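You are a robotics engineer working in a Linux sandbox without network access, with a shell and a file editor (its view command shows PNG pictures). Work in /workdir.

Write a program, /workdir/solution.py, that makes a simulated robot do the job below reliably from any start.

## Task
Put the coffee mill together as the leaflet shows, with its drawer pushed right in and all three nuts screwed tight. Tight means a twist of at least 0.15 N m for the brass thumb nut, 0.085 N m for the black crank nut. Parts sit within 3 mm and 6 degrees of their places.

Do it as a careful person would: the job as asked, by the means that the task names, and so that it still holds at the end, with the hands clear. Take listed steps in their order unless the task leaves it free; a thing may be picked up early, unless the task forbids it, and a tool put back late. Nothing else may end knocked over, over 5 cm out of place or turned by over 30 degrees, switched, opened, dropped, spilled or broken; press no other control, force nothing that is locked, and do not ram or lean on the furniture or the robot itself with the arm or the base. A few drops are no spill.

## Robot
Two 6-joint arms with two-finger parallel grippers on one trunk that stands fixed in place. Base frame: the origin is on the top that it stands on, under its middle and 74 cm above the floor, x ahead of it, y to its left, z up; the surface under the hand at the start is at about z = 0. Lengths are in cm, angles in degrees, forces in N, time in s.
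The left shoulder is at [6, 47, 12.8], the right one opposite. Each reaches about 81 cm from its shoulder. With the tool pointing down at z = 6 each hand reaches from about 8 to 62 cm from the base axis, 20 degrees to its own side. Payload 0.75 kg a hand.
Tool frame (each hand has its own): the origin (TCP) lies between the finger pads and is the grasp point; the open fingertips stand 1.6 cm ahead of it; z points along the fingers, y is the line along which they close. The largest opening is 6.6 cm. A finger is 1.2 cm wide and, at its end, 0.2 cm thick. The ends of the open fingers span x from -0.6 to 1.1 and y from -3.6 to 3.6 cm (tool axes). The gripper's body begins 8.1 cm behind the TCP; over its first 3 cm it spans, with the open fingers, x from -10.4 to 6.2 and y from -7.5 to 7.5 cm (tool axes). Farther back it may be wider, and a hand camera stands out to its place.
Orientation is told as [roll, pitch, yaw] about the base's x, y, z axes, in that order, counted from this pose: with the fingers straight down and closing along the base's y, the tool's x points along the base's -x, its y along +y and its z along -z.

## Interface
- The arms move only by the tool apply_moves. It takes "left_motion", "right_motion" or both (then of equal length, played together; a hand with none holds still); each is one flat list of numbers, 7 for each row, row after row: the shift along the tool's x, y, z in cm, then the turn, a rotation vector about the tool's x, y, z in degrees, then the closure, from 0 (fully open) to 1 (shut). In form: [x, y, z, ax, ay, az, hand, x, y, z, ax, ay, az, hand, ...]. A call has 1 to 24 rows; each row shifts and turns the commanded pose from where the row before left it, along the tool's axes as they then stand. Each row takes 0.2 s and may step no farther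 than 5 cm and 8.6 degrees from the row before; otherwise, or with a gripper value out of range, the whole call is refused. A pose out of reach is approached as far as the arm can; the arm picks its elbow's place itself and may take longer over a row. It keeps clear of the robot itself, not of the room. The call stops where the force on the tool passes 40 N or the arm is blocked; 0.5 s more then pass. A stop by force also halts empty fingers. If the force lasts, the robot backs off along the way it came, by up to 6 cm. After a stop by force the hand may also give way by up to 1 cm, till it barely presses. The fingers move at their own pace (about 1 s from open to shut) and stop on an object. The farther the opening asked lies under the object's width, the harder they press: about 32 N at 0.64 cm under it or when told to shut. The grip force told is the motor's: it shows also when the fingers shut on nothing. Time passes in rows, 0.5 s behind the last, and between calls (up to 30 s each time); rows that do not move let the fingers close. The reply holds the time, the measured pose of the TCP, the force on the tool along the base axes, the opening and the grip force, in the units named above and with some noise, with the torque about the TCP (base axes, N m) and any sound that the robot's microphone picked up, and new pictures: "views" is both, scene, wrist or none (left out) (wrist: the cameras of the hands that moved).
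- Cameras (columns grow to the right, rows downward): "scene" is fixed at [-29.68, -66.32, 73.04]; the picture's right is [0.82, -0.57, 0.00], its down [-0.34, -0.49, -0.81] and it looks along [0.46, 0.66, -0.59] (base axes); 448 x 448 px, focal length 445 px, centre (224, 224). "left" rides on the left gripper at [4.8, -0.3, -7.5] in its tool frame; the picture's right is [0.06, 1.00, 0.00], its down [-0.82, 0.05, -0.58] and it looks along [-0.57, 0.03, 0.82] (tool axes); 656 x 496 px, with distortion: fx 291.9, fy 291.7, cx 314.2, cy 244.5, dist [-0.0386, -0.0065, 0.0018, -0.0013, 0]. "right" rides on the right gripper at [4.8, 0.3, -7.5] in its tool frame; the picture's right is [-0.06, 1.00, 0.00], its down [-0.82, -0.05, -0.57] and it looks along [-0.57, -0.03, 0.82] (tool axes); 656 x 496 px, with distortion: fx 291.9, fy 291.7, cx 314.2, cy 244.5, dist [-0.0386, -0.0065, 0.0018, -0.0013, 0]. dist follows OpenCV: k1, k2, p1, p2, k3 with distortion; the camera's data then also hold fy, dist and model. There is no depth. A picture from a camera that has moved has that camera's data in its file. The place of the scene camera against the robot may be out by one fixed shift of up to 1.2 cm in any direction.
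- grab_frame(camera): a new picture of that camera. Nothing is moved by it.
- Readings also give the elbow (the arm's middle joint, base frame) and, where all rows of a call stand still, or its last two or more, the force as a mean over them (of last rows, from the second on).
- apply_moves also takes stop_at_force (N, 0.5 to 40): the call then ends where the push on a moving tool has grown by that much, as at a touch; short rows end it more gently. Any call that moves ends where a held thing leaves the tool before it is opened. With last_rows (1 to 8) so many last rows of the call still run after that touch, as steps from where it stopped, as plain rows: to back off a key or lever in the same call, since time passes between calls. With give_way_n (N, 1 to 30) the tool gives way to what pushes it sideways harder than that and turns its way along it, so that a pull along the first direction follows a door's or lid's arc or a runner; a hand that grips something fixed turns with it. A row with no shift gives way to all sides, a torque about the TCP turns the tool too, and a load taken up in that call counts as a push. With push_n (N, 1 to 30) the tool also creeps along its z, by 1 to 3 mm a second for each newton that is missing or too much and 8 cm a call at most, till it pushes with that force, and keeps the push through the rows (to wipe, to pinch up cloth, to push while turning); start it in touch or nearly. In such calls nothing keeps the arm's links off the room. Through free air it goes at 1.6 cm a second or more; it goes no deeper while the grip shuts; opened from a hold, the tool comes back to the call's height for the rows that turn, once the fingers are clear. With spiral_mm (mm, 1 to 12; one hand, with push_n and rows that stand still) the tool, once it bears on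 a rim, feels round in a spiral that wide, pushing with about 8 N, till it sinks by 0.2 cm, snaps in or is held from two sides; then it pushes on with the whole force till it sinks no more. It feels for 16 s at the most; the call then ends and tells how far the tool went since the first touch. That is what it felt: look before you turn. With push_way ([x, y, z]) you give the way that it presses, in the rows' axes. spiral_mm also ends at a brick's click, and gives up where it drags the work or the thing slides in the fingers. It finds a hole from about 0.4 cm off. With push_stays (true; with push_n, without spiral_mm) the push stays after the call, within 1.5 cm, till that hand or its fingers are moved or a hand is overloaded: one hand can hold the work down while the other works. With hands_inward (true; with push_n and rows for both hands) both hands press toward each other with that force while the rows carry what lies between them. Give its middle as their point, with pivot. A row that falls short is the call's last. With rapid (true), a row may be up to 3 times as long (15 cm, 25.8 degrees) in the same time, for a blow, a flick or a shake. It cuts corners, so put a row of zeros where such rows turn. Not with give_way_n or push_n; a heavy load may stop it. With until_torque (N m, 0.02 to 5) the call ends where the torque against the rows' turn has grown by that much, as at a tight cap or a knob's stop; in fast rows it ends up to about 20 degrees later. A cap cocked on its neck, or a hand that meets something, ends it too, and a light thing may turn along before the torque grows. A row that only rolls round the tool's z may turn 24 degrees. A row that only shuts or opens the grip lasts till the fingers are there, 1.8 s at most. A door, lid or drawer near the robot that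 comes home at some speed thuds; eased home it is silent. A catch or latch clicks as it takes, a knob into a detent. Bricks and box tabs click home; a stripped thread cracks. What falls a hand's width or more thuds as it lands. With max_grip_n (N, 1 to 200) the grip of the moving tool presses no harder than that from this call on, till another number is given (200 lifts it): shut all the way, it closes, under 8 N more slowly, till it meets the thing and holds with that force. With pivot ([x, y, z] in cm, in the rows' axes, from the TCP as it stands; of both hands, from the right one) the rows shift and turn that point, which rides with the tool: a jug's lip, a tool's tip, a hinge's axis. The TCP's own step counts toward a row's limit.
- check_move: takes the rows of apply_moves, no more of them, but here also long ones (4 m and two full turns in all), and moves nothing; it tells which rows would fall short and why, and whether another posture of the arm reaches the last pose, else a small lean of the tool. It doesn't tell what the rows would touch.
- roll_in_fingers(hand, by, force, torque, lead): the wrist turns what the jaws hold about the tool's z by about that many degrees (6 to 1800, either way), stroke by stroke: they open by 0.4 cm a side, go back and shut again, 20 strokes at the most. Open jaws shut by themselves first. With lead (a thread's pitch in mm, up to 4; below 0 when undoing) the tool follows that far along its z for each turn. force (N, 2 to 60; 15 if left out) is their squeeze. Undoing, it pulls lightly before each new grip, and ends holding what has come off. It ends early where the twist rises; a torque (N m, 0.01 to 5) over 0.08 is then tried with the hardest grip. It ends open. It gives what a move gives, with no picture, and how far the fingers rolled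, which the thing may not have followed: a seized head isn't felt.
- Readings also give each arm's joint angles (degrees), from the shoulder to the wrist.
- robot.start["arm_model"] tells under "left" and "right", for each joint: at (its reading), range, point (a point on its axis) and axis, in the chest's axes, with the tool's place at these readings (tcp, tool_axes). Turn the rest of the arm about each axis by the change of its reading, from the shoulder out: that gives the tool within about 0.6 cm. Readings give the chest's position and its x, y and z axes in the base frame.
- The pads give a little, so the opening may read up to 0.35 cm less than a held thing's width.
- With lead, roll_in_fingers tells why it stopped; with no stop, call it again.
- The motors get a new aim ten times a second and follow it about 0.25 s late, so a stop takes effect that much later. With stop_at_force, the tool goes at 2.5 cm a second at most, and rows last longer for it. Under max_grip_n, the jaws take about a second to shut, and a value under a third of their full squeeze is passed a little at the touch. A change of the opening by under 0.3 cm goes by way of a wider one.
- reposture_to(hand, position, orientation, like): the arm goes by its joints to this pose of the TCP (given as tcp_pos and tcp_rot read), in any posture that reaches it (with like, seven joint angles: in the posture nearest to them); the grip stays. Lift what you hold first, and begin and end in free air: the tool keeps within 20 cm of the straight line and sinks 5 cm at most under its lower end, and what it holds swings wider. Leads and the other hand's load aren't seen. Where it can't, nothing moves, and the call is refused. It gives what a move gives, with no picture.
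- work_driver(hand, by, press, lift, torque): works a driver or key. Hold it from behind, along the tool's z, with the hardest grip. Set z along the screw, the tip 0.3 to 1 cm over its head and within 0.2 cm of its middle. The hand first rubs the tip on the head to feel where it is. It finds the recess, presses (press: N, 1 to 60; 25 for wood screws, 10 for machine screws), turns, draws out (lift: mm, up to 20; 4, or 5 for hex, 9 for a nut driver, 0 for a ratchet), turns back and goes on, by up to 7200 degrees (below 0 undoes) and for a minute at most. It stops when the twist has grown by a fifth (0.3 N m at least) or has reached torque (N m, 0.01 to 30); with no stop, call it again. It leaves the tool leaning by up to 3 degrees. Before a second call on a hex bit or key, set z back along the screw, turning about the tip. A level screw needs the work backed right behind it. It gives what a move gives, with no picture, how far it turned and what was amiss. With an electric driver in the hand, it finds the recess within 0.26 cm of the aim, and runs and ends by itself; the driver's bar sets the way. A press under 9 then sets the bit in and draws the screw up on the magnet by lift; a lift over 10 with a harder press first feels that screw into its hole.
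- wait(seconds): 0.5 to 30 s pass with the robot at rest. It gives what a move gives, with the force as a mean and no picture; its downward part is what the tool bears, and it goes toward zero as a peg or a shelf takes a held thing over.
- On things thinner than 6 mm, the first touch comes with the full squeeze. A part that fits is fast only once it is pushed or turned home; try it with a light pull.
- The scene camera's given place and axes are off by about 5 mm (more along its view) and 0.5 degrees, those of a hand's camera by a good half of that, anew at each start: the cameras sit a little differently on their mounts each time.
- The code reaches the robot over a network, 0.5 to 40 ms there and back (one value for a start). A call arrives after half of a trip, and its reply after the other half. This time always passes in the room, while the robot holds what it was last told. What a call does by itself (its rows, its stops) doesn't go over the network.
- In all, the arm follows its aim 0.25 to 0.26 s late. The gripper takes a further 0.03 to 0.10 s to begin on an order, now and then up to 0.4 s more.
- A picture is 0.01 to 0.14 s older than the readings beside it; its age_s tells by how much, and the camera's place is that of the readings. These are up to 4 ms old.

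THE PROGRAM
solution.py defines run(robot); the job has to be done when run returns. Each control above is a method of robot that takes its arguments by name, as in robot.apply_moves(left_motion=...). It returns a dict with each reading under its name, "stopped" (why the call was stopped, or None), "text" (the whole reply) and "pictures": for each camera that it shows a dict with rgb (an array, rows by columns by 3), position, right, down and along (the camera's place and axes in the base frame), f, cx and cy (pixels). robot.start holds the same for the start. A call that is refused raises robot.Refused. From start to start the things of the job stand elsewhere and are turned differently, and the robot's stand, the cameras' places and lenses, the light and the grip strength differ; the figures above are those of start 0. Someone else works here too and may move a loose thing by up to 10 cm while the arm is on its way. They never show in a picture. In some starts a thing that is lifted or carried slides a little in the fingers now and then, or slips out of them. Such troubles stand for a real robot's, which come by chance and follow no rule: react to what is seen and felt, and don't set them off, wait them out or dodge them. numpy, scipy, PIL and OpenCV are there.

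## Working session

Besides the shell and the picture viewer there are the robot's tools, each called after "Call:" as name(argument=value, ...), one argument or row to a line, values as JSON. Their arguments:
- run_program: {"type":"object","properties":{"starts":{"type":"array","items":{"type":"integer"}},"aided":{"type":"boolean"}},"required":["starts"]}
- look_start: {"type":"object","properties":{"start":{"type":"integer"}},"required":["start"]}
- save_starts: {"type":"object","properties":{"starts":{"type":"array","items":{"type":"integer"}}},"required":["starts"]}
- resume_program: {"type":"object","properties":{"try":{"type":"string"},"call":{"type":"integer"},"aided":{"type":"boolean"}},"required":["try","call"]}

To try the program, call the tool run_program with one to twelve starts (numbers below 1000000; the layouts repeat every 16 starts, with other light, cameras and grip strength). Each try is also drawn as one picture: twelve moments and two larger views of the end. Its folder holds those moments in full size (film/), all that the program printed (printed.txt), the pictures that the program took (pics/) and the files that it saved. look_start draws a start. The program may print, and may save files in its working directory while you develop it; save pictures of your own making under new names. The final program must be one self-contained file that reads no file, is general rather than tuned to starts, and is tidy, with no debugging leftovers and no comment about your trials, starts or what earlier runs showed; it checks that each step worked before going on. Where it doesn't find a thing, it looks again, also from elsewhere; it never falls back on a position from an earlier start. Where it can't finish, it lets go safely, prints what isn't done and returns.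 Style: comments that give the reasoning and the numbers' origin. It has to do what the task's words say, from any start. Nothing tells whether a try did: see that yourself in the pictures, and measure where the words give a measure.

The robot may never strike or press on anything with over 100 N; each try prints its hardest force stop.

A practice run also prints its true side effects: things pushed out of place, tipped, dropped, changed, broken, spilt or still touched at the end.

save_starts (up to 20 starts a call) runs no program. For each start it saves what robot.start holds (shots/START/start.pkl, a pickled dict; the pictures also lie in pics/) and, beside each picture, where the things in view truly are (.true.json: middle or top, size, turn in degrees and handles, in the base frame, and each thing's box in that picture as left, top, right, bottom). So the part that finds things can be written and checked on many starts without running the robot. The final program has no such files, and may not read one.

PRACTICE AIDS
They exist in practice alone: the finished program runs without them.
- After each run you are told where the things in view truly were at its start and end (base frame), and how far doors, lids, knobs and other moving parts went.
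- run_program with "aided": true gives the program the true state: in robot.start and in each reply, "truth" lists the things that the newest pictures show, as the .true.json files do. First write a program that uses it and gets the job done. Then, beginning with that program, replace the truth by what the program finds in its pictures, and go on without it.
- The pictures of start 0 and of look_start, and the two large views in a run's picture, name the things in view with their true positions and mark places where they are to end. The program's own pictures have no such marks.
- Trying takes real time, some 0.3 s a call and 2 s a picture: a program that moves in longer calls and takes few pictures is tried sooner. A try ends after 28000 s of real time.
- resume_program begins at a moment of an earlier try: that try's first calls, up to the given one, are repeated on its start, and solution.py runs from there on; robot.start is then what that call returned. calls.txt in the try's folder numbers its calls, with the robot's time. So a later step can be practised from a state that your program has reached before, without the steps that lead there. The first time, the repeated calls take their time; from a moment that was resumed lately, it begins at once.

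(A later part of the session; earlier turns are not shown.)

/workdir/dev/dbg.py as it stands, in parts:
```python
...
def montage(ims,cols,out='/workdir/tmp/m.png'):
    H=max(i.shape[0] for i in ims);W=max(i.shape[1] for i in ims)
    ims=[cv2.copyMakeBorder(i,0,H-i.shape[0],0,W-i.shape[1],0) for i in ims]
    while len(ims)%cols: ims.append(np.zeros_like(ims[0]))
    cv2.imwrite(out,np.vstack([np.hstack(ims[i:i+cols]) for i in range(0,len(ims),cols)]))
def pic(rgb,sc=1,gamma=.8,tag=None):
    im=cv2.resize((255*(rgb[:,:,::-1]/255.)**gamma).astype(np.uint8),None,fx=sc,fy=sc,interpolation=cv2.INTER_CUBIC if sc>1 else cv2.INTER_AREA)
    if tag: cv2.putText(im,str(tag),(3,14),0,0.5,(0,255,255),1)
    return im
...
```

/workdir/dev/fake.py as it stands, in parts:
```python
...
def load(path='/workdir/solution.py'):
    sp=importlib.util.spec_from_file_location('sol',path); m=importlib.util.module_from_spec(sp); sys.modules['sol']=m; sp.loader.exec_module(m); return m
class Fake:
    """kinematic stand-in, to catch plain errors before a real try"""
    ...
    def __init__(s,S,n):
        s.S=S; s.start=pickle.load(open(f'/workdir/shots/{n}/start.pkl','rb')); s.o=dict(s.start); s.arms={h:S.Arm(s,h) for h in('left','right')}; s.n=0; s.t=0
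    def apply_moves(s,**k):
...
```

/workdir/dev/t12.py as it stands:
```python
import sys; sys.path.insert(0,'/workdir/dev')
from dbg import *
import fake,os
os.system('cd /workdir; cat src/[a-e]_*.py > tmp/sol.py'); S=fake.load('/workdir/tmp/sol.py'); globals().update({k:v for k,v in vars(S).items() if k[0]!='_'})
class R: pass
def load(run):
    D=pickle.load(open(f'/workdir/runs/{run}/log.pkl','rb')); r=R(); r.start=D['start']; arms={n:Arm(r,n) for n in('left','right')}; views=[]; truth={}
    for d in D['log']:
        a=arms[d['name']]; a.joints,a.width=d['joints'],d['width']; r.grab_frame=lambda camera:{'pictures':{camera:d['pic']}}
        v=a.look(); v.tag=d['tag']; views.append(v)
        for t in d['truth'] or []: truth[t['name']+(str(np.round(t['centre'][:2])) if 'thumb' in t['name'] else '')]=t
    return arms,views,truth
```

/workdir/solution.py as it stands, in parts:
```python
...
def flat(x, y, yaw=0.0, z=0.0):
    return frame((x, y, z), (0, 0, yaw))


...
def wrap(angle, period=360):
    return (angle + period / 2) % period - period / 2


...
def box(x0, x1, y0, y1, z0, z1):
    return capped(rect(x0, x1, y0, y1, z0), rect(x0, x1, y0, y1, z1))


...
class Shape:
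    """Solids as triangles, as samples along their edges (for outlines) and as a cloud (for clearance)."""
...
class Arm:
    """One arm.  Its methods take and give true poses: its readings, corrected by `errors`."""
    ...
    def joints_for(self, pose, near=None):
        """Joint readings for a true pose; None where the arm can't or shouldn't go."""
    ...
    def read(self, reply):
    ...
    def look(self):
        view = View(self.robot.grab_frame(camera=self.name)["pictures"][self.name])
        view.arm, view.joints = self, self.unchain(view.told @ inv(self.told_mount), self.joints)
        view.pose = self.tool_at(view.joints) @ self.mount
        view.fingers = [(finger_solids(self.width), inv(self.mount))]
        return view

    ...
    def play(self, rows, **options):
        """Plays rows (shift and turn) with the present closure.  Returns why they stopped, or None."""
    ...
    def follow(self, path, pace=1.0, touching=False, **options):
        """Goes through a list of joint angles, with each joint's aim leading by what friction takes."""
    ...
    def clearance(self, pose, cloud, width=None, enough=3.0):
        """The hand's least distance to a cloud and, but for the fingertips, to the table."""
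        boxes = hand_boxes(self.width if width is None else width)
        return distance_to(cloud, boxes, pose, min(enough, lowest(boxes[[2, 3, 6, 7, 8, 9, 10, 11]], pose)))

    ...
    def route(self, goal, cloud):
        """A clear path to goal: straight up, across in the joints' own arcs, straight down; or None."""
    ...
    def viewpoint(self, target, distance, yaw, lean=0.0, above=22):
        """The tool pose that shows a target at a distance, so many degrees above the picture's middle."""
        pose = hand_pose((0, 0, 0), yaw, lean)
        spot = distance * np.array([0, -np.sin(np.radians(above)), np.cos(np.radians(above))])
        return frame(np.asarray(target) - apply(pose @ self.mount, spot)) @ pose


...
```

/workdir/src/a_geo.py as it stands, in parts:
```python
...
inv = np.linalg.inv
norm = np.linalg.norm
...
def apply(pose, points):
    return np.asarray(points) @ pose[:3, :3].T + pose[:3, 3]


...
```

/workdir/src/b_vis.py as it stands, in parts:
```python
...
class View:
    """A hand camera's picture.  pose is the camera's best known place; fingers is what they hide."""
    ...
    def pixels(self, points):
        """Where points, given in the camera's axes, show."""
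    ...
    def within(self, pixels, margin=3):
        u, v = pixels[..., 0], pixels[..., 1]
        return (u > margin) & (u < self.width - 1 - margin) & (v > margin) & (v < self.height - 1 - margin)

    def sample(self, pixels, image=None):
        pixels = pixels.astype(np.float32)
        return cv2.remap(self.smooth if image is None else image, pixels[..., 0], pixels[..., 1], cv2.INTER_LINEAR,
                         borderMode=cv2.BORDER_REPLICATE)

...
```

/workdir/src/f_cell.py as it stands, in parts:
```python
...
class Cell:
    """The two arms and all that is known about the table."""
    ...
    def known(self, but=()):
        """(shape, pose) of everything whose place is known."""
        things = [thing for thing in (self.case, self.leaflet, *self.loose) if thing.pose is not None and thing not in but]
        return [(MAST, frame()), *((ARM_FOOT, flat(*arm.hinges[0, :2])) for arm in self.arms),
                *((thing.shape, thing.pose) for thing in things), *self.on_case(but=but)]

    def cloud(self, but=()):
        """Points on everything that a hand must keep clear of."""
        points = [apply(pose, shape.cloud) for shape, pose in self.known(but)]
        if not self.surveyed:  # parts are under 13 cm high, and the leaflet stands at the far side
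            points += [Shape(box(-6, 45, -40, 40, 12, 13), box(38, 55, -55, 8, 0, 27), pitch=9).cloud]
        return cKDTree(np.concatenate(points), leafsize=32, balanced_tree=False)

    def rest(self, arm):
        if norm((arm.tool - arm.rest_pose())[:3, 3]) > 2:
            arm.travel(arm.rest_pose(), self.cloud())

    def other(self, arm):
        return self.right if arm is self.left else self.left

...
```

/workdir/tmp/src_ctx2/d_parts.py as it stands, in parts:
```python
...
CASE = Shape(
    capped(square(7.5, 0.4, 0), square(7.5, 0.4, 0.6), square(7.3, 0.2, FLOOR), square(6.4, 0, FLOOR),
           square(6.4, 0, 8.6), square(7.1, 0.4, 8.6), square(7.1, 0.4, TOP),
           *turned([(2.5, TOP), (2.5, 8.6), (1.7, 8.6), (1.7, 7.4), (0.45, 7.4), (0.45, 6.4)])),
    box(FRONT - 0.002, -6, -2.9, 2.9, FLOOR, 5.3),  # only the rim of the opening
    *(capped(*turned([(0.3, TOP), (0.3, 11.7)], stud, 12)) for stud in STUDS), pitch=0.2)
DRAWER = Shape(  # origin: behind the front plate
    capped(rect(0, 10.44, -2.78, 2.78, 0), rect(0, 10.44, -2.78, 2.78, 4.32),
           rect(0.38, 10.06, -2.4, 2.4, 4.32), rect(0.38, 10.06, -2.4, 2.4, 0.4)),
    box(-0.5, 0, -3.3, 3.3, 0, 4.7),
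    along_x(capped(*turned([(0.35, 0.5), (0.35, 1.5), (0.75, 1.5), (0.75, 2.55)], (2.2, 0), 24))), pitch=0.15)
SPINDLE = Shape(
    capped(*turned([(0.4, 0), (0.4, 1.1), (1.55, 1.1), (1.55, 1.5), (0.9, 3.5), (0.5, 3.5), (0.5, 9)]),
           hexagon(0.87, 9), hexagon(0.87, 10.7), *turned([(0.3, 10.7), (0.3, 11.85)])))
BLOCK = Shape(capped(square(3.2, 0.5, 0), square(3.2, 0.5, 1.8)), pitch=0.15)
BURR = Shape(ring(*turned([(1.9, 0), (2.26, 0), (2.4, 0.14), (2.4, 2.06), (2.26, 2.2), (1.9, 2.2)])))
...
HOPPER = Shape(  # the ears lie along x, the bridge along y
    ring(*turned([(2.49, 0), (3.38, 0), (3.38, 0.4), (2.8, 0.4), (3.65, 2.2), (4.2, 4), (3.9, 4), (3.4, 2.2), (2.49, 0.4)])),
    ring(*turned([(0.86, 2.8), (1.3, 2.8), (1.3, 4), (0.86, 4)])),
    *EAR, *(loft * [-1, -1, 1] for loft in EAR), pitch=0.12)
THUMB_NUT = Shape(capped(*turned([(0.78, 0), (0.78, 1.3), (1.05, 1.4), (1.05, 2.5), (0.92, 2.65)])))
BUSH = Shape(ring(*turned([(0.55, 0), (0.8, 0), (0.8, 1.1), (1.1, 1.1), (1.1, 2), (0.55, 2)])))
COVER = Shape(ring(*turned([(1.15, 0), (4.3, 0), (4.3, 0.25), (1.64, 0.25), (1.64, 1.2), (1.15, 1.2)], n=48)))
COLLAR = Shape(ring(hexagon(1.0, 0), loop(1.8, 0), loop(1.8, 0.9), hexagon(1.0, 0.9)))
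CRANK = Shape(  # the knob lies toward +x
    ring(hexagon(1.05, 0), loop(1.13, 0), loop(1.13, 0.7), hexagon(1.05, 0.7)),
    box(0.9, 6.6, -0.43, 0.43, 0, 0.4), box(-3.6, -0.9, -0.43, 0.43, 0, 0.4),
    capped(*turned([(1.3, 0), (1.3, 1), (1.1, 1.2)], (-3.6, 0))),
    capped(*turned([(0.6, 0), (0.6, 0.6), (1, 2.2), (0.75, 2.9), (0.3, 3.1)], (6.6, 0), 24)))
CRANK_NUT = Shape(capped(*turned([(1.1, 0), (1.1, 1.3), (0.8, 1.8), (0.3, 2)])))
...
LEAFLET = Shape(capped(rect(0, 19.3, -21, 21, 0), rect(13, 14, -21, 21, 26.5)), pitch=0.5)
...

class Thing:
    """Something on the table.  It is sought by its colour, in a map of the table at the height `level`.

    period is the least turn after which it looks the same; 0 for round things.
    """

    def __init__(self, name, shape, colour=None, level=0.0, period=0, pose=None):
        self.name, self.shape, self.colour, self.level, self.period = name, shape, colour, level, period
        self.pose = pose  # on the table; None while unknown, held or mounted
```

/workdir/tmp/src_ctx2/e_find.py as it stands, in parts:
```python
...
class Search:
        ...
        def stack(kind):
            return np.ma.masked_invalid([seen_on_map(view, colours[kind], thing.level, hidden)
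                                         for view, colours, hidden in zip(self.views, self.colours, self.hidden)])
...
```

Call:
run_program(
  starts=[2,8],
  aided=true,
)

```text
start 2: the program crashed; ended at 224 s after 104 calls; force stops 0; side effects: none; picture: runs/010_start2/film.png
truly, at the start (base frame, cm): small grounds drawer middle [12.5, 11.9, 2.4], turned -85.0 degrees; steel burr spindle middle [4.1, 23.8, 6.6], turned -113.0 degrees; grey ring burr middle [25.4, 14.4, 1.1], turned -57.0 degrees; green iron hopper middle [38.1, 8.9, 2.0], turned -70.0 degrees; white bearing bush middle [2.5, -23.0, 1.0], turned -126.0 degrees; brass hopper cover middle [23.8, -19.0, 0.6], turned -105.0 degrees; black notched collar middle [23.4, -31.6, 0.5], turned -65.0 degrees; balanced steel crank middle [9.7, -19.9, 1.6], turned -76.0 degrees; brass thumb nut middle [6.6, -5.8, 1.3], turned -68.0 degrees; black crank nut middle [4.9, -29.9, 1.0], turned -62.0 degrees; leaflet middle [41.1, -27.5, 13.3], turned -91.0 degrees; cherry mill case middle [18.5, -3.0, 5.9], turned -90.0 degrees
truly, at the end (base frame, cm): small grounds drawer middle [12.5, 11.9, 2.4], turned -85.0 degrees; steel burr spindle middle [4.1, 23.8, 6.6], turned -113.0 degrees; grey ring burr middle [25.4, 14.4, 1.1], turned -57.0 degrees; green iron hopper middle [38.1, 8.9, 2.0], turned -70.0 degrees; white bearing bush middle [2.5, -23.0, 1.0], turned -126.0 degrees; brass hopper cover middle [23.8, -19.0, 0.6], turned -105.0 degrees; black notched collar middle [23.4, -31.6, 0.5], turned -65.0 degrees; balanced steel crank middle [9.7, -19.9, 1.6], turned -76.0 degrees; brass thumb nut middle [6.6, -5.8, 1.3], turned -68.0 degrees; brass thumb nut middle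 [-2.9, -23.2, 1.3], turned -85.0 degrees; black crank nut middle [4.9, -29.9, 1.0], turned -62.0 degrees; leaflet middle [41.1, -27.5, 13.3], turned -91.0 degrees; cherry mill case middle [18.5, -3.0, 5.9], turned -90.0 degrees; beech spindle block middle [4.1, 23.8, 0.9], turned -113.0 degrees
[]
Traceback (most recent call last):
  File "solution.py", line 1088, in run
    a.travel(T,cloud,path); a.play([np.zeros(6)]); a.look(); done.append(yaw); break
    ~~~~~~~~^^^^^^^^^^^^^^
  File "solution.py", line 652, in travel
    raise Trouble(stopped)
<run_path>.Trouble: stopped in row 18 (left hand): the arm was blocked (forearm on something outside); the commanded pose is now the measured one

start 8: the program crashed; ended at 216 s after 89 calls; force stops 1, the hardest at 40 N; side effects: none; picture: runs/010_start8/film.png
truly, at the start (base frame, cm): small grounds drawer middle [16.1, 16.0, 2.4], turned -90.0 degrees; steel burr spindle middle [0.8, 21.7, 6.6], turned -63.0 degrees; grey ring burr middle [17.8, 24.5, 1.1], turned -104.0 degrees; green iron hopper middle [37.3, 10.6, 2.0], turned -91.0 degrees; white bearing bush middle [17.7, -37.2, 1.0], turned -106.0 degrees; brass hopper cover middle [24.6, -18.0, 0.6], turned -98.0 degrees; black notched collar middle [23.7, -33.0, 0.5], turned -58.0 degrees; balanced steel crank middle [13.2, -23.8, 1.6], turned -117.0 degrees; brass thumb nut middle [12.2, -13.4, 1.3], turned -71.0 degrees; brass thumb nut middle [3.1, -10.9, 1.3], turned -117.0 degrees; black crank nut middle [1.3, -31.0, 1.0], turned -59.0 degrees; leaflet middle [41.9, -26.6, 13.3], turned -90.0 degrees
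truly, at the end (base frame, cm): small grounds drawer middle [16.1, 16.0, 2.4], turned -90.0 degrees; steel burr spindle middle [0.8, 21.7, 6.6], turned -63.0 degrees; grey ring burr middle [17.8, 24.5, 1.1], turned -104.0 degrees; green iron hopper middle [37.3, 10.6, 2.0], turned -91.0 degrees; white bearing bush middle [17.7, -37.2, 1.0], turned -106.0 degrees; brass hopper cover middle [24.6, -18.0, 0.6], turned -98.0 degrees; black notched collar middle [23.7, -33.0, 0.5], turned -58.0 degrees; balanced steel crank middle [6.1, -20.2, 1.6], turned -133.0 degrees; brass thumb nut middle [12.2, -13.4, 1.3], turned -71.0 degrees; brass thumb nut middle [3.1, -10.9, 1.3], turned -117.0 degrees; black crank nut middle [1.3, -31.0, 1.0], turned -59.0 degrees; leaflet middle [41.9, -26.6, 13.3], turned -90.0 degrees; beech spindle block middle [0.8, 21.7, 0.9], turned -63.0 degrees; cherry mill case middle [18.5, -3.0, 5.9], turned -90.0 degrees
[]
Traceback (most recent call last):
  File "solution.py", line 1088, in run
    a.travel(T,cloud,path); a.play([np.zeros(6)]); a.look(); done.append(yaw); break
    ~~~~~~~~^^^^^^^^^^^^^^
  File "solution.py", line 652, in travel
    raise Trouble(stopped)
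<run_path>.Trouble: stopped in row 19 (right hand): the force on the tool passed its limit at 40 N (the readings are from after the stop); the commanded pose is now the measured one
```

```bash
ls /workdir/runs
```

```text
002_start1
003_start0
004_start0
004_start2
005_start2
006_start0
006_start2
007_start3
008_start3
009_start0
009_start10
009_start13
009_start2
009_start3
009_start5
009_start7
009_start8
010_start2
010_start8
```

View /workdir/runs/010_start2/film.png

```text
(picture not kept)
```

View /workdir/runs/010_start8/film.png

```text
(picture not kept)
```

```bash
cd /workdir; for s in 2 8; do tail -3 runs/010_start$s/calls.txt | cut -c1-420; python -c "
import pickle,numpy as np
D=pickle.load(open('runs/010_start$s/log.pkl','rb')); print([d['tag'] for d in D['log'][18:]]); print({k:v.round(2) for k,v in D['errors'].items()}); print([d['joints'].round(0) for d in D['log'][-2:]])"; done; ls runs/010_start2 runs/010_start2/film
```

```text
102 215.2 s grab_frame
103 219.8 s apply_moves
104 224.3 s apply_moves
['cover', 'cover', 'cover', 'crank', 'crank', 'crank', 'collar', 'collar', 'crank nut', 'crank nut', 'bush', 'bush', 'thumb nut', 'thumb nut', 'thumb nut', 'thumb nut', 'thumb nut', 'thumb nut']
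{'left': array([-0.8 ,  0.19, -0.27,  0.3 ,  1.08, -2.09,  0.01, -0.02,  0.04]), 'right': array([ 0.51, -0.12,  0.03, -0.35, -1.85,  0.17, -0.01,  0.02, -0.01])}
[array([139.,  10., 128., -31.,  69., 143.]), array([107.,  -8., 139.,   0.,  51., -73.])]
87 207.9 s grab_frame
88 211.3 s apply_moves
89 215.6 s apply_moves
['cover', 'cover', 'cover', 'crank', 'crank', 'crank', 'collar', 'collar', 'crank nut', 'crank nut', 'crank nut', 'bush']
{'left': array([-0.04, -0.19,  0.18,  0.39, -0.94, -1.83, -0.01,  0.04, -0.02]), 'right': array([-1.65, -0.5 , -0.09,  3.64,  0.74,  2.5 ,  0.01, -0.04, -0.01])}
[array([ 106.,  -20.,  152.,   -3.,   47., -153.]), array([ 83.,   5., 142., -29.,  70., 156.])]
runs/010_start2:
calls.txt
film
film.png
log.pkl
pics
printed.txt
solution.py

runs/010_start2/film:
00_0s.png
01_14s.png
02_26s.png
03_37s.png
04_54s.png
05_99s.png
06_124s.png
07_146s.png
08_165s.png
09_186s.png
10_212s.png
11_224s.png
```

```bash
cd /workdir; python -c "
import cv2,numpy as np
a=[cv2.imread(f) for f in('runs/010_start2/film/11_224s.png','runs/010_start8/film/11_216s.png')]; print(a[0].shape)
cv2.imwrite('tmp/m.png',cv2.resize((255*(np.hstack(a)/255)**.6).astype('uint8'),None,fx=1.5,fy=1.5,interpolation=cv2.INTER_CUBIC))"; cat runs/010_start2/printed.txt | head -5; ls runs/010_start2/pics | tail -3
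```

```text
(400, 640, 3)
[]
Traceback (most recent call last):
118_right.png
123_right.json
123_right.png
```

View /workdir/tmp/m.png

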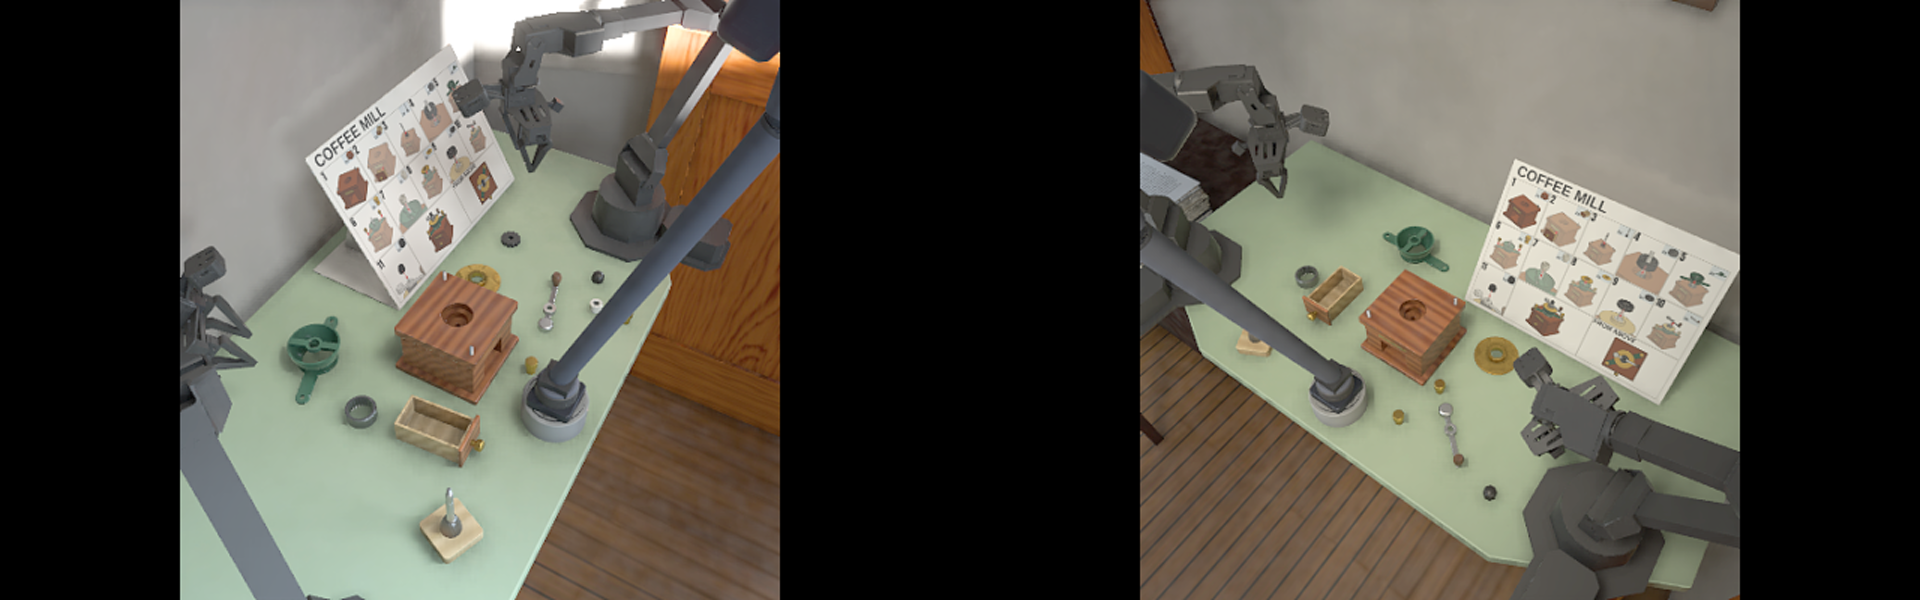

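```bash
cd /workdir; cat > dev/t16.py <<'E'
from t12 import *
ims=[]
for n in(0,2,8,13):
    st=pickle.load(open(f'/workdir/shots/{n}/start.pkl','rb'))
    Y,X=np.meshgrid(np.arange(80,-80,-.4),np.arange(75,-25,-.4)); im=np.zeros(X.shape+(3,),np.float32)
    for c in('scene','left','right'):
        p=dict(st['pictures'][c]); p.setdefault('fy',p['f']); p.setdefault('dist',np.zeros(5)); v=View(p)
        P=apply(inv(v.pose),np.stack([X,Y,0*X],-1)); uv=v.pixels(P); ok=v.within(uv)&(P[...,2]>.55*norm(P,axis=-1))&((uv[...,1]<235)|(c=='scene')|(abs(uv[...,0]-314)<90)); im[ok]=v.sample(uv)[ok]
    im=pic(im,1.5,.7,n)
    for x in range(-20,75,10): r=int((75-x)/.4*1.5); im[r,::6]=(0,255,255); cv2.putText(im,str(x),(30,r),0,.35,(0,255,255))
    ims.append(im)
montage(ims,2)
E
python dev/t16.py
```

```text
(no output)
```

View /workdir/tmp/m.png

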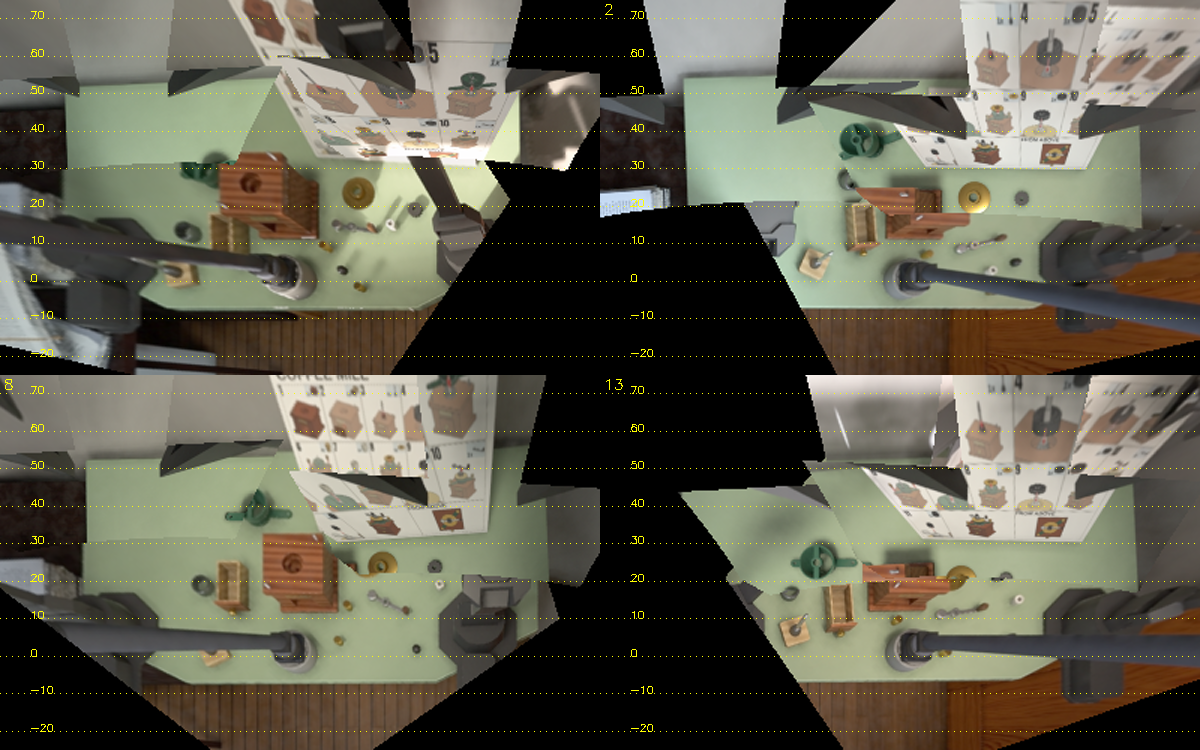

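```bash
cd /workdir; df -h . | tail -1; du -sh runs; python - <<'E'
def sub(f,a,b):
    s=open(f).read(); assert s.count(a)==1,(f,a,s.count(a)); open(f,'w').write(s.replace(a,b))
sub('src/d_parts.py','''

class Thing:''','''WALL = Shape(box(51.5, 51.6, -25, 55, 0, 45), pitch=9)  # the table, 60 cm deep, stands against it


class Thing:''')
sub('src/f_cell.py',"for shape, pose in self.known(but)]\n","for shape, pose in self.known(but)] + [WALL.cloud]\n")
E
cat > dev/harness.py <<'E'


# ---- development harness (never part of the final program)
import pickle as _pk, json as _js, os as _os, time as _tm, builtins as _bi, traceback as _tb
np.set_printoptions(precision=2,suppress=True,linewidth=220)
class Tap:
    def __init__(s,robot,start,n=0):
        s.robot,s.start,s.n,s.Refused=robot,start,n,robot.Refused; s.calls=[]; s.views=[]; s.tag=''; s.truth={}; s.t=0; s.note(robot.start)
    def note(s,o):
        s.last=o; s.t=o.get('t',s.t)
        for t in o.get('truth') or []: s.truth[t['name']]=t
    def __getattr__(s,name):
        f=getattr(s.robot,name)
        def call(**k):
            o=f(**k); s.n+=1; s.note(o); s.calls.append((s.n,name,s.tag,k,{a:b for a,b in o.items() if a not in('pictures',)}))
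            if o.get('stopped'): say('STOP',o['stopped'][:150])
            return o
        return call
TAP=None
def say(*a):
    with open('trace.txt','a') as f: _bi.print('[%d %.0f]'%(TAP.n,TAP.t),*[('%.3f'%x if isinstance(x,float) else x) for x in a],file=f)
_look=Arm.look
def _rec(a):
    v=_look(a); p=dict(TAP.last['pictures'][a.name]); p['rgb']=cv2.imencode('.png',p['rgb'])[1]; v.n=TAP.n
    TAP.views.append(dict(n=TAP.n,name=a.name,pic=p,tag=TAP.tag,joints=v.joints,width=a.width,truth=TAP.last.get('truth'),errors=a.errors,mount=a.mount,pose=v.pose,held=a.held and a.held.name,grasp=a.grasp)); return v
Arm.look=_rec
def _plain(v,things):
    if isinstance(v,Thing): return ('@thing',things.index(v))
    if isinstance(v,dict): return ('@dict',[(_plain(k,things),_plain(x,things)) for k,x in v.items()])
    if isinstance(v,list): return ('@list',[_plain(x,things) for x in v])
    if v is None or isinstance(v,(int,float,str,np.ndarray,np.generic,tuple)): return v
    raise TypeError
def _unplain(v,things):
    if isinstance(v,tuple) and v and isinstance(v[0],str):
        if v[0]=='@thing': return things[v[1]]
        if v[0]=='@dict': return {_unplain(k,things):_unplain(x,things) for k,x in v[1]}
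        if v[0]=='@list': return [_unplain(x,things) for x in v[1]]
    return v
def _objects(c): things=[c.case,c.leaflet,*c.loose]; return things,[c,*c.arms,*things]
def checkpoint(c,label):
    things,objs=_objects(c); state=[]
    for o in objs:
        d={}
        for k,v in vars(o).items():
            if k in('reply','level','period','colour','robot') or (o in things and k not in('pose','home')): continue
            try: d[k]=_plain(v,things)
            except (TypeError,ValueError): pass
        state.append(d)
    _pk.dump(dict(start=TAP.start,state=state,n=TAP.n,label=label),open('ck_%d.pkl'%TAP.n,'wb')); say('CHECKPOINT',label)
def begin(robot,Class):
    """returns the cell, and the checkpoint's label if this is a resumed try"""
    global TAP
    ck=None
    if robot.start.get('t',0)>0 or 'arm_model' not in robot.start: ck=_pk.load(open(open('/workdir/tmp/resume.txt').read().strip(),'rb'))
    TAP=Tap(robot,ck['start'] if ck else robot.start,ck['n'] if ck else 0); c=Class(TAP)
    if ck:
        things,objs=_objects(c)
        for o,d in zip(objs,ck['state']): vars(o).update({k:_unplain(v,things) for k,v in d.items()})
        if 'left_tcp_pos' in robot.start:
            for a in c.arms: a.read(robot.start)
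    return c,ck and ck['label']
def finish(): _pk.dump(dict(log=TAP.views,calls=TAP.calls,start=TAP.start),open('log.pkl','wb'))
E
cat > dev/e8.py <<'E'
def run(robot):
    global TAP
    print(robot.start['text'][:900])
    D=_pk.load(open('/workdir/runs/010_start%d/log.pkl'%(2 if robot.start['t']>220 else 8),'rb'))
    TAP=Tap(robot,D['start'],0); c=Cell(TAP); c.surveyed=True
    for i,t in enumerate([c.case,*c.loose]): t.pose=D['poses'][t.name+str(i)]
    for t in D['log'][10]['truth']+D['log'][17]['truth']:
        if t['name']=='leaflet': c.leaflet.pose=flat(*t['centre'][:2],t['yaw']+90)@flat(-9.65,0)
    for a in c.arms: a.errors=D['errors'][a.name]; a.read(robot.start)
    try:
      for a,things in((c.right,[c.bush,c.thumb_nuts[0]]),(c.left,[c.hopper,c.drawer,c.burr,c.spindle,c.case]))[robot.start['t']>220:]:
        c.rest(c.other(a))
        for t in things:
            TAP.tag=t.name; cloud=c.cloud(); mid=apply(t.pose,t.shape.bounds.mean(0)); size=np.ptp(t.shape.bounds,axis=0).max()
            if t is c.case: mid=apply(t.pose,(-6.4,0,3.5)); size=9
            done=[]
            for lean,dist in((-50,11.5+size*.55),(-35,11.5+size*.55),(0,10+size*.6)):
                C=[]
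                for yaw in range(-180,180,15):
                    if t is c.case and abs(yaw)>70: continue
                    for dl in(0,8,16):
                        T=a.viewpoint(mid,dist,yaw,lean+dl,4 if size<5 else 10)
                        cl=a.clearance(T,cloud); q=a.joints_for(T)
                        if cl>1 and T[2,3]>2.3 and q is not None and q[2]<140: C.append((min(cl,2)-dl/8-3*any(abs(wrap(yaw-y))<50 for y in done),yaw,T))
                for _,yaw,T in sorted(C,key=lambda c:-c[0]):
                    path=a.route(T,cloud)
                    if path:
                        if not a.follow(path): a.play([np.zeros(6)]); a.look(); done.append(yaw)
                        break
    finally: finish()
E
cat src/[a-f]_*.py dev/harness.py dev/e8.py > solution.py; python -c "
import sys; sys.path.insert(0,'dev'); import fake,os,pickle
S=fake.load(); os.chdir('tmp'); r=fake.Fake(S,8); r.start=dict(r.start,t=215,text=''); S.run(r); print(r.n,r.t)"
```

```text
/dev/vda        252G  1.9G   80G   3% /
434M	runs

45 119.30000000000004
```

Call:
resume_program(
  try="010_start8",
  call=89,
  aided=true,
)

```text
start 8: the program ran to its end; ended at 349 s after 61 calls; force stops 1, the hardest at 40 N; side effects: none; picture: runs/011_start8/film.png
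truly, at the start (base frame, cm): small grounds drawer middle [16.1, 16.0, 2.4], turned -90.0 degrees; steel burr spindle middle [0.8, 21.7, 6.6], turned -63.0 degrees; grey ring burr middle [17.8, 24.5, 1.1], turned -104.0 degrees; green iron hopper middle [37.3, 10.6, 2.0], turned -91.0 degrees; white bearing bush middle [17.7, -37.2, 1.0], turned -106.0 degrees; brass hopper cover middle [24.6, -18.0, 0.6], turned -98.0 degrees; black notched collar middle [23.7, -33.0, 0.5], turned -58.0 degrees; balanced steel crank middle [13.2, -23.8, 1.6], turned -117.0 degrees; brass thumb nut middle [12.2, -13.4, 1.3], turned -71.0 degrees; brass thumb nut middle [3.1, -10.9, 1.3], turned -117.0 degrees; black crank nut middle [1.3, -31.0, 1.0], turned -59.0 degrees; leaflet middle [41.9, -26.6, 13.3], turned -90.0 degrees
truly, at the end (base frame, cm): small grounds drawer middle [16.1, 16.0, 2.4], turned -90.0 degrees; steel burr spindle middle [0.8, 21.7, 6.6], turned -63.0 degrees; grey ring burr middle [17.8, 24.5, 1.1], turned -104.0 degrees; green iron hopper middle [37.3, 10.6, 2.0], turned -91.0 degrees; white bearing bush middle [17.7, -37.2, 1.0], turned -106.0 degrees; brass hopper cover middle [24.6, -18.0, 0.6], turned -98.0 degrees; black notched collar middle [23.7, -33.0, 0.5], turned -58.0 degrees; balanced steel crank middle [6.1, -20.2, 1.6], turned -133.0 degrees; brass thumb nut middle [12.2, -13.4, 1.3], turned -71.0 degrees; brass thumb nut middle [3.1, -10.9, 1.3], turned -117.0 degrees; black crank nut middle [1.3, -31.0, 1.0], turned -59.0 degrees; beech spindle block middle [0.8, 21.7, 0.9], turned -63.0 degrees; leaflet middle [41.9, -26.6, 13.3], turned -90.0 degrees; cherry mill case middle [18.5, -3.0, 5.9], turned -90.0 degrees
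t: 214.9
left_tcp_pos: [21.82, 30.04, 22.31]
left_tcp_rot: [0.4, -1.0, -44.4]
left_wrist_force: [-0.2, 0.6, -0.3]
left_ft_torque: [0.0, -0.01, 0.03]
left_width: 6.56
left_finger_force: 0.0
left_joint angles: [47.4, -24.8, 0.0, 115.2, -0.4, 88.6, 2.9]
left_elbow: [1.01, 52.62, 42.33]
right_tcp_pos: [16.83, -37.58, 8.41]
right_tcp_rot: [-32.1, -1.9, 66.5]
right_wrist_force: [-2.6, 13.4, -6.3]
right_ft_torque: [-0.09, 0.03, -0.41]
right_width: 6.6
right_finger_force: 0.1
right_joint angles: [86.1, -35.5, 0.0, 156.3, -32.3, 72.4, 33.8]
right_elbow: [5.35, -59.43, 40.36]
right joints allow a turn about the tool's z of: [70.0, 0.0]
the right upper arm leant on something, up to 48 N
chest position: [-0.01, 0.01, 12.79]
chest axes: [[1.0, 0.0, 0.0], [0.0, 1.0, -0.0002], [0.0, 0.0002, 1.0]]
hardest press of base, trunk or arm so far: 48 N
stops so far: 1, the hardest at 40 N
stopped in row 19 (ri
```

```bash
cd /workdir; ls runs | tail -2; cat runs/011*/trace.txt; tail -3 runs/011*/calls.txt; head -3 runs/011*/calls.txt
```

```text
010_start8
011_start8
148 348.0 s apply_moves
149 348.8 s apply_moves
150 348.8 s grab_frame
1 2.2 s apply_moves
2 6.2 s apply_moves
3 6.3 s grab_framecat: 'runs/011*/trace.txt': No such file or directory
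```

```bash
cd /workdir; for d in runs/009_* runs/010* runs/011*; do echo $d $(stat -c %y $d/solution.py | cut -c12-19) $(stat -c %y $d/log.pkl | cut -c12-19) $(stat -c %y $d/film.png | cut -c12-19) $(tail -1 $d/calls.txt) $(grep -c grab $d/calls.txt) $(ls -t $d/pics | tail -1 | xargs -I{} stat -c %y $d/pics/{} | cut -c12-19); done; cat runs/011*/printed.txt | tail -5
cat > dev/t17.py <<'E'
from dbg import *
import fake; S=fake.load(); globals().update({k:v for k,v in vars(S).items() if k[0]!='_'})
D=pickle.load(open('/workdir/runs/010_start8/log.pkl','rb')); r=fake.Fake(S,8); c=Cell(r); c.surveyed=True
for i,t in enumerate([c.case,*c.loose]): t.pose=D['poses'][t.name+str(i)]
c.leaflet.pose=flat(32,-26.6); a=c.right; a.errors=D['errors']['right']; a.joints=D['log'][-1]['joints']; print(a.limits.T)
t=c.bush;cloud=c.cloud(); mid=apply(t.pose,t.shape.bounds.mean(0)); size=2.2
for lean,dist in((-35,11.5+size*.55),(0,10+size*.6)):
    C=[]
    for yaw in range(-180,180,15):
        for dl in(0,8):
            T=a.viewpoint(mid,dist,yaw,lean+dl,4); cl=a.clearance(T,cloud)
            if cl>1 and T[2,3]>2.3: C.append((min(cl,2)-dl/8,yaw,T))
    for _,yaw,T in sorted(C,key=lambda c:-c[0])[:12]:
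        p=a.route(T,cloud)
        if p: print(lean,yaw,T[:3,3],np.array(p).round(0).tolist())
E
python dev/t17.py
```

```text
runs/009_start0 19:12:29 19:14:16 00:00:00 42 77.3 s apply_moves 18 00:00:00
runs/009_start10 19:12:30 00:00:00 00:00:00
runs/009_start13 19:12:10 00:00:00 00:00:00
runs/009_start2 19:12:09 00:00:00 00:00:00
runs/009_start3 19:12:29 00:00:00 00:00:00
runs/009_start5 19:12:30 19:14:18 00:00:00 42 76.9 s apply_moves 18 00:00:00
runs/009_start7 19:12:10 00:00:00 00:00:00
runs/009_start8 19:12:10 19:14:01 00:00:00 42 78.1 s apply_moves 18 00:00:00
runs/010_start2 19:34:01 19:39:21 00:00:00 104 224.3 s apply_moves 36 00:00:00
runs/010_start8 19:34:02 19:38:57 00:00:00 89 215.6 s apply_moves 30 00:00:00
runs/011_start8 19:42:34 19:47:43 00:00:00 150 348.8 s grab_frame 47 00:00:00
chest position: [-0.01, 0.01, 12.79]
chest axes: [[1.0, 0.0, 0.0], [0.0, 1.0, -0.0002], [0.0, 0.0002, 1.0]]
hardest press of base, trunk or arm so far: 48 N
stops so far: 1, the hardest at 40 N
stopped in row 19 (ri
[[-175. -104.    2. -175. -105. -175.]
 [ 175.   70.  178.  175.  126.  175.]]
-35 -60 [ 16.3  -34.34   2.76] [[83.0, -1.0, 141.0, -28.0, 77.0, 153.0], [80.0, -7.0, 143.0, -27.0, 73.0, 148.0], [80.0, -2.0, 145.0, -28.0, 66.0, 152.0]]
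-35 135 [ 19.78 -39.4    2.76] [[83.0, -1.0, 141.0, -28.0, 77.0, 153.0], [83.0, -6.0, 139.0, -28.0, 83.0, 150.0], [0.0, -14.0, 142.0, 20.0, 80.0, -149.0], [0.0, -9.0, 145.0, 21.0, 73.0, -152.0], [0.0, -3.0, 147.0, 22.0, 65.0, -156.0]]
-35 -60 [ 16.44 -34.58   3.17] [[83.0, -1.0, 141.0, -28.0, 77.0, 153.0], [75.0, -14.0, 145.0, -24.0, 70.0, 142.0], [75.0, -9.0, 147.0, -25.0, 62.0, 145.0]]
-35 -120 [ 19.26 -34.74   3.17] [[83.0, -1.0, 141.0, -28.0, 77.0, 153.0], [50.0, -4.0, 134.0, -9.0, 76.0, 168.0], [50.0, 1.0, 136.0, -9.0, 69.0, 169.0]]
-35 135 [ 19.59 -39.21   3.17] [[83.0, -1.0, 141.0, -28.0, 77.0, 153.0], [83.0, -6.0, 139.0, -28.0, 83.0, 150.0], [6.0, -21.0, 144.0, 17.0, 76.0, -142.0], [6.0, -16.0, 147.0, 18.0, 69.0, -144.0], [6.0, -11.0, 149.0, 19.0, 61.0, -148.0]]
-35 -45 [ 15.83 -34.99   3.17] [[83.0, -1.0, 141.0, -28.0, 77.0, 153.0], [81.0, -19.0, 149.0, -27.0, 68.0, 134.0], [81.0, -13.0, 152.0, -29.0, 60.0, 138.0]]
0 -180 [ 18.52 -37.22   3.03] [[83.0, -1.0, 141.0, -28.0, 77.0, 153.0], [83.0, -6.0, 139.0, -28.0, 83.0, 150.0], [40.0, -24.0, 155.0, -4.0, 48.0, -144.0]]
0 30 [ 16.95 -37.4    3.03] [[83.0, -1.0, 141.0, -28.0, 77.0, 153.0], [43.0, -27.0, 157.0, -4.0, 50.0, 9.0]]
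0 45 [ 17.05 -37.59   3.03] [[83.0, -1.0, 141.0, -28.0, 77.0, 153.0], [42.0, -27.0, 157.0, -4.0, 50.0, -7.0]]
0 60 [ 17.2  -37.74   3.03] [[83.0, -1.0, 141.0, -28.0, 77.0, 153.0], [41.0, -27.0, 157.0, -4.0, 50.0, -23.0]]
0 -105 [ 18.04 -36.35   3.03] [[83.0, -1.0, 141.0, -28.0, 77.0, 153.0], [83.0, -6.0, 139.0, -28.0, 83.0, 150.0], [43.0, -23.0, 155.0, -4.0, 48.0, 144.0]]
0 15 [ 16.9  -37.19   3.03] [[83.0, -1.0, 141.0, -28.0, 77.0, 153.0], [83.0, -6.0, 139.0, -28.0, 83.0, 150.0], [44.0, -27.0, 157.0, -4.0, 50.0, 24.0]]
0 165 [ 18.46 -37.43   3.03] [[83.0, -1.0, 141.0, -28.0, 77.0, 153.0], [83.0, -6.0, 139.0, -28.0, 83.0, 150.0], [83.0, -10.0, 136.0, -28.0, 90.0, 147.0], [39.0, -24.0, 155.0, -4.0, 49.0, -130.0]]
0 -60 [ 17.41 -36.34   3.03] [[83.0, -1.0, 141.0, -28.0, 77.0, 153.0], [83.0, -6.0, 139.0, -28.0, 83.0, 150.0], [83.0, -10.0, 136.0, -28.0, 90.0, 147.0], [45.0, -24.0, 155.0, -4.0, 49.0, 101.0]]
0 75 [ 17.39 -37.85   3.03] [[83.0, -1.0, 141.0, -28.0, 77.0, 153.0], [41.0, -27.0, 157.0, -4.0, 50.0, -39.0]]
0 150 [ 18.35 -37.61   3.03] [[83.0, -1.0, 141.0, -28.0, 77.0, 153.0], [83.0, -6.0, 139.0, -28.0, 83.0, 150.0], [83.0, -10.0, 136.0, -28.0, 90.0, 147.0], [39.0, -24.0, 156.0, -4.0, 49.0, -115.0]]
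0 0 [ 16.9  -36.98   3.03] [[83.0, -1.0, 141.0, -28.0, 77.0, 153.0], [83.0, -6.0, 139.0, -28.0, 83.0, 150.0], [83.0, -10.0, 136.0, -28.0, 90.0, 147.0], [44.0, -26.0, 157.0, -4.0, 49.0, 40.0]]
0 -75 [ 17.62 -36.29   3.03] [[83.0, -1.0, 141.0, -28.0, 77.0, 153.0], [83.0, -6.0, 139.0, -28.0, 83.0, 150.0], [83.0, -10.0, 136.0, -28.0, 90.0, 147.0], [44.0, -24.0, 155.0, -4.0, 49.0, 115.0]]stat: cannot statx 'runs/009_start10/log.pkl': No such file or directory
tail: cannot open 'runs/009_start10/calls.txt' for reading: No such file or directory
grep: runs/009_start10/calls.txt: No such file or directory
stat: cannot statx 'runs/009_start13/log.pkl': No such file or directory
tail: cannot open 'runs/009_start13/calls.txt' for reading: No such file or directory
grep: runs/009_start13/calls.txt: No such file or directory
stat: cannot statx 'runs/009_start2/log.pkl': No such file or directory
tail: cannot open 'runs/009_start2/calls.txt' for reading: No such file or directory
grep: runs/009_start2/calls.txt: No such file or directory
stat: cannot statx 'runs/009_start3/log.pkl': No such file or directory
tail: cannot open 'runs/009_start3/calls.txt' for reading: No such file or directory
grep: runs/009_start3/calls.txt: No such file or directory
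stat: cannot statx 'runs/009_start7/log.pkl': No such file or directory
tail: cannot open 'runs/009_start7/calls.txt' for reading: No such file or directory
grep: runs/009_start7/calls.txt: No such file or directory
```

```bash
cd /workdir; tail -9 runs/010_start8/calls.txt; sed -n 84,93p runs/011_start8/calls.txt; ls -la runs/009_start10 runs/009_start2; cat runs/009_start10/printed.txt | tail -3; python - <<'E'
import pickle
D=pickle.load(open('runs/011_start8/log.pkl','rb'))
for c in D['calls'][:3]: print(c[:3],len(c[3].get('right_motion',c[3].get('left_motion',[])))/7,c[4]['t'],c[4].get('right_joint angles'))
print(c[4].keys()); print([(d['n'],d['tag']) for d in D['log']])
E
free -m
```

```text
81 194.6 s apply_moves
82 194.6 s grab_frame
83 200.6 s apply_moves
84 206.0 s apply_moves
85 207.1 s apply_moves
86 207.9 s apply_moves
87 207.9 s grab_frame
88 211.3 s apply_moves
89 215.6 s apply_moves
84 205.3 s apply_moves
85 206.4 s apply_moves
86 207.2 s apply_moves
87 207.2 s grab_frame
88 210.7 s apply_moves
89 214.9 s apply_moves
90 221.2 s apply_moves
91 221.9 s apply_moves
92 222.7 s apply_moves
93 222.7 s grab_frame
runs/009_start10:
total 800
drwxr-xr-x  4 agent agent   4096 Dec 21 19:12 .
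drwxr-xr-x 22 agent agent   4096 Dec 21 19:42 ..
drwxr-xr-x  2 agent agent   4096 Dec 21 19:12 film
-rw-r--r--  1 agent agent 763520 Jan  1  1970 film.png
drwxr-xr-x  2 agent agent   4096 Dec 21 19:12 pics
-rw-r--r--  1 agent agent   1104 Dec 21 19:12 printed.txt
-rw-r--r--  1 agent agent  32514 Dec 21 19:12 solution.py

runs/009_start2:
total 740
drwxr-xr-x  4 agent agent   4096 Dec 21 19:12 .
drwxr-xr-x 22 agent agent   4096 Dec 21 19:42 ..
drwxr-xr-x  2 agent agent   4096 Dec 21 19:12 film
-rw-r--r--  1 agent agent 703716 Jan  1  1970 film.png
drwxr-xr-x  2 agent agent   4096 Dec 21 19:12 pics
-rw-r--r--  1 agent agent   1106 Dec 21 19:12 printed.txt
-rw-r--r--  1 agent agent  32514 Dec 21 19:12 solution.py
Refused: -0.00454545454545463 is not a number from 0 to 1
(1, 'apply_moves', 'bush') 24.0 221.2 [53.7, 5.7, 0.0, 132.4, -11.8, 75.0, 164.8]
(2, 'apply_moves', 'bush') 1.0 221.9 [52.3, 7.4, 0.0, 131.4, -11.0, 75.1, 170.3]
(3, 'apply_moves', 'bush') 1.0 222.7 [52.3, 7.5, 0.0, 131.3, -11.0, 75.1, 170.5]
dict_keys(['stopped', 'text', 't', 'left_tcp_pos', 'left_tcp_rot', 'left_wrist_force', 'left_mean force', 'left_ft_torque', 'left_width', 'left_finger_force', 'left_joint angles', 'left_elbow', 'right_tcp_pos', 'right_tcp_rot', 'right_wrist_force', 'right_mean force', 'right_ft_torque', 'right_width', 'right_finger_force', 'right_joint angles', 'right_elbow', "right joints allow a turn about the tool's z of", 'chest position', 'chest axes', 'hardest press of base, trunk or arm so far', 'stops so far', 'truth'])
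[(4, 'bush'), (9, 'bush'), (12, 'thumb nut'), (16, 'thumb nut'), (20, 'thumb nut'), (24, 'hopper'), (28, 'hopper'), (32, 'hopper'), (35, 'drawer'), (39, 'drawer'), (42, 'drawer'), (45, 'ring burr'), (48, 'ring burr'), (51, 'ring burr'), (54, 'spindle'), (58, 'spindle'), (61, 'spindle')]
               total        used        free      shared  buff/cache   available
Mem:            3984         324        3619          13         260        3660
Swap:              0           0           0
```

```bash
cd /workdir; cat > dev/lg.py <<'E'
import sys,os; sys.path.insert(0,'/workdir/dev')
from dbg import *
import fake
os.system('cd /workdir; cat src/[a-z]_*.py > tmp/sol_%d.py'%os.getpid()); S=fake.load('/workdir/tmp/sol_%d.py'%os.getpid()); os.remove('/workdir/tmp/sol_%d.py'%os.getpid())
globals().update({k:v for k,v in vars(S).items() if k[0]!='_'})
class R: pass
class Log:
    def __init__(s,run):
        D=s.D=pickle.load(open(f'/workdir/runs/{run}/log.pkl','rb')); r=R(); r.start=D['start']; s.arms={n:Arm(r,n) for n in('left','right')}; s.calls=D.get('calls'); s.log=D['log']
    def view(s,d):
        if isinstance(d,int): d=[e for e in s.log if e['n']==d][0]
        p=dict(d['pic']); a=s.arms[d['name']]
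        if p['rgb'].ndim<3: p['rgb']=cv2.imdecode(p['rgb'],1)
        a.joints,a.width,a.errors=d['joints'],d['width'],d['errors']; a.mount=d.get('mount',a.mount); a.robot=R(); a.robot.grab_frame=lambda camera:{'pictures':{camera:p}}
        v=a.look(); v.tag,v.n,v.truth,v.d=d['tag'],d.get('n'),d['truth'],d; return v
    def views(s,tag=None): return [s.view(d) for d in s.log if tag is None or d['tag']==tag]
SH={'spindle block':BLOCK,'spindle':SPINDLE,'drawer':DRAWER,'ring burr':BURR,'iron hopper':HOPPER,'bush':BUSH,'cover':COVER,'collar':COLLAR,'steel crank':CRANK,'thumb nut':THUMB_NUT,'crank nut':CRANK_NUT,'leaflet':LEAFLET,'case':CASE}
def true_pose(t):
    k=[k for k in SH if k in t['name']][0]; x,y,z=t['centre']; yaw=t['yaw']
    if k=='drawer': return k,flat(x,y,yaw+90)@flat(-3.94,0)
    if k=='steel crank': return k,flat(x,y,yaw)@flat(-1.4,0)
    if k=='leaflet': return k,flat(x,y,yaw+90)@flat(-9.65,0)
    return k,flat(x,y,yaw+90*(k=='case'),.7*(k=='spindle'))
def crop(v,shape,pose,size=400,pad=16,gamma=.65,tag=None):
    u=v.pixels(apply(inv(v.pose)@pose,shape.corners)); lo,hi=np.clip(u.min(0)-pad,0,[655,495]).astype(int),np.clip(u.max(0)+pad,0,[656,496]).astype(int)
    if (hi-lo).min()<5: return np.zeros((9,9,3),np.uint8)
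    return pic(v.rgb[lo[1]:hi[1],lo[0]:hi[0]],size/(hi-lo).max(),gamma,tag)
def target(v):
    key={'hopper':'iron hopper','crank':'steel crank'}.get(v.tag,v.tag)
    P=[p for p in map(true_pose,v.truth) if p[0]==key]
    return min(P,key=lambda p:norm((p[1]-v.pose)[:3,3])) if P else (None,None)
E
cat > dev/t18.py <<'E'
from lg import *
ims=[]
for run in('010_start2','010_start8','011_start8'):
    for i,v in enumerate(Log(run).views()):
        if v.tag in sys.argv[1:]:
            k,P=target(v)
            if k: ims.append(crop(v,SH[k],P,380,tag=f'{run[2:3]}{run[-1]} {i}'))
montage(ims,5)
E
python dev/t18.py 'thumb nut' 'crank nut' bush
```

```text
(no output)
```

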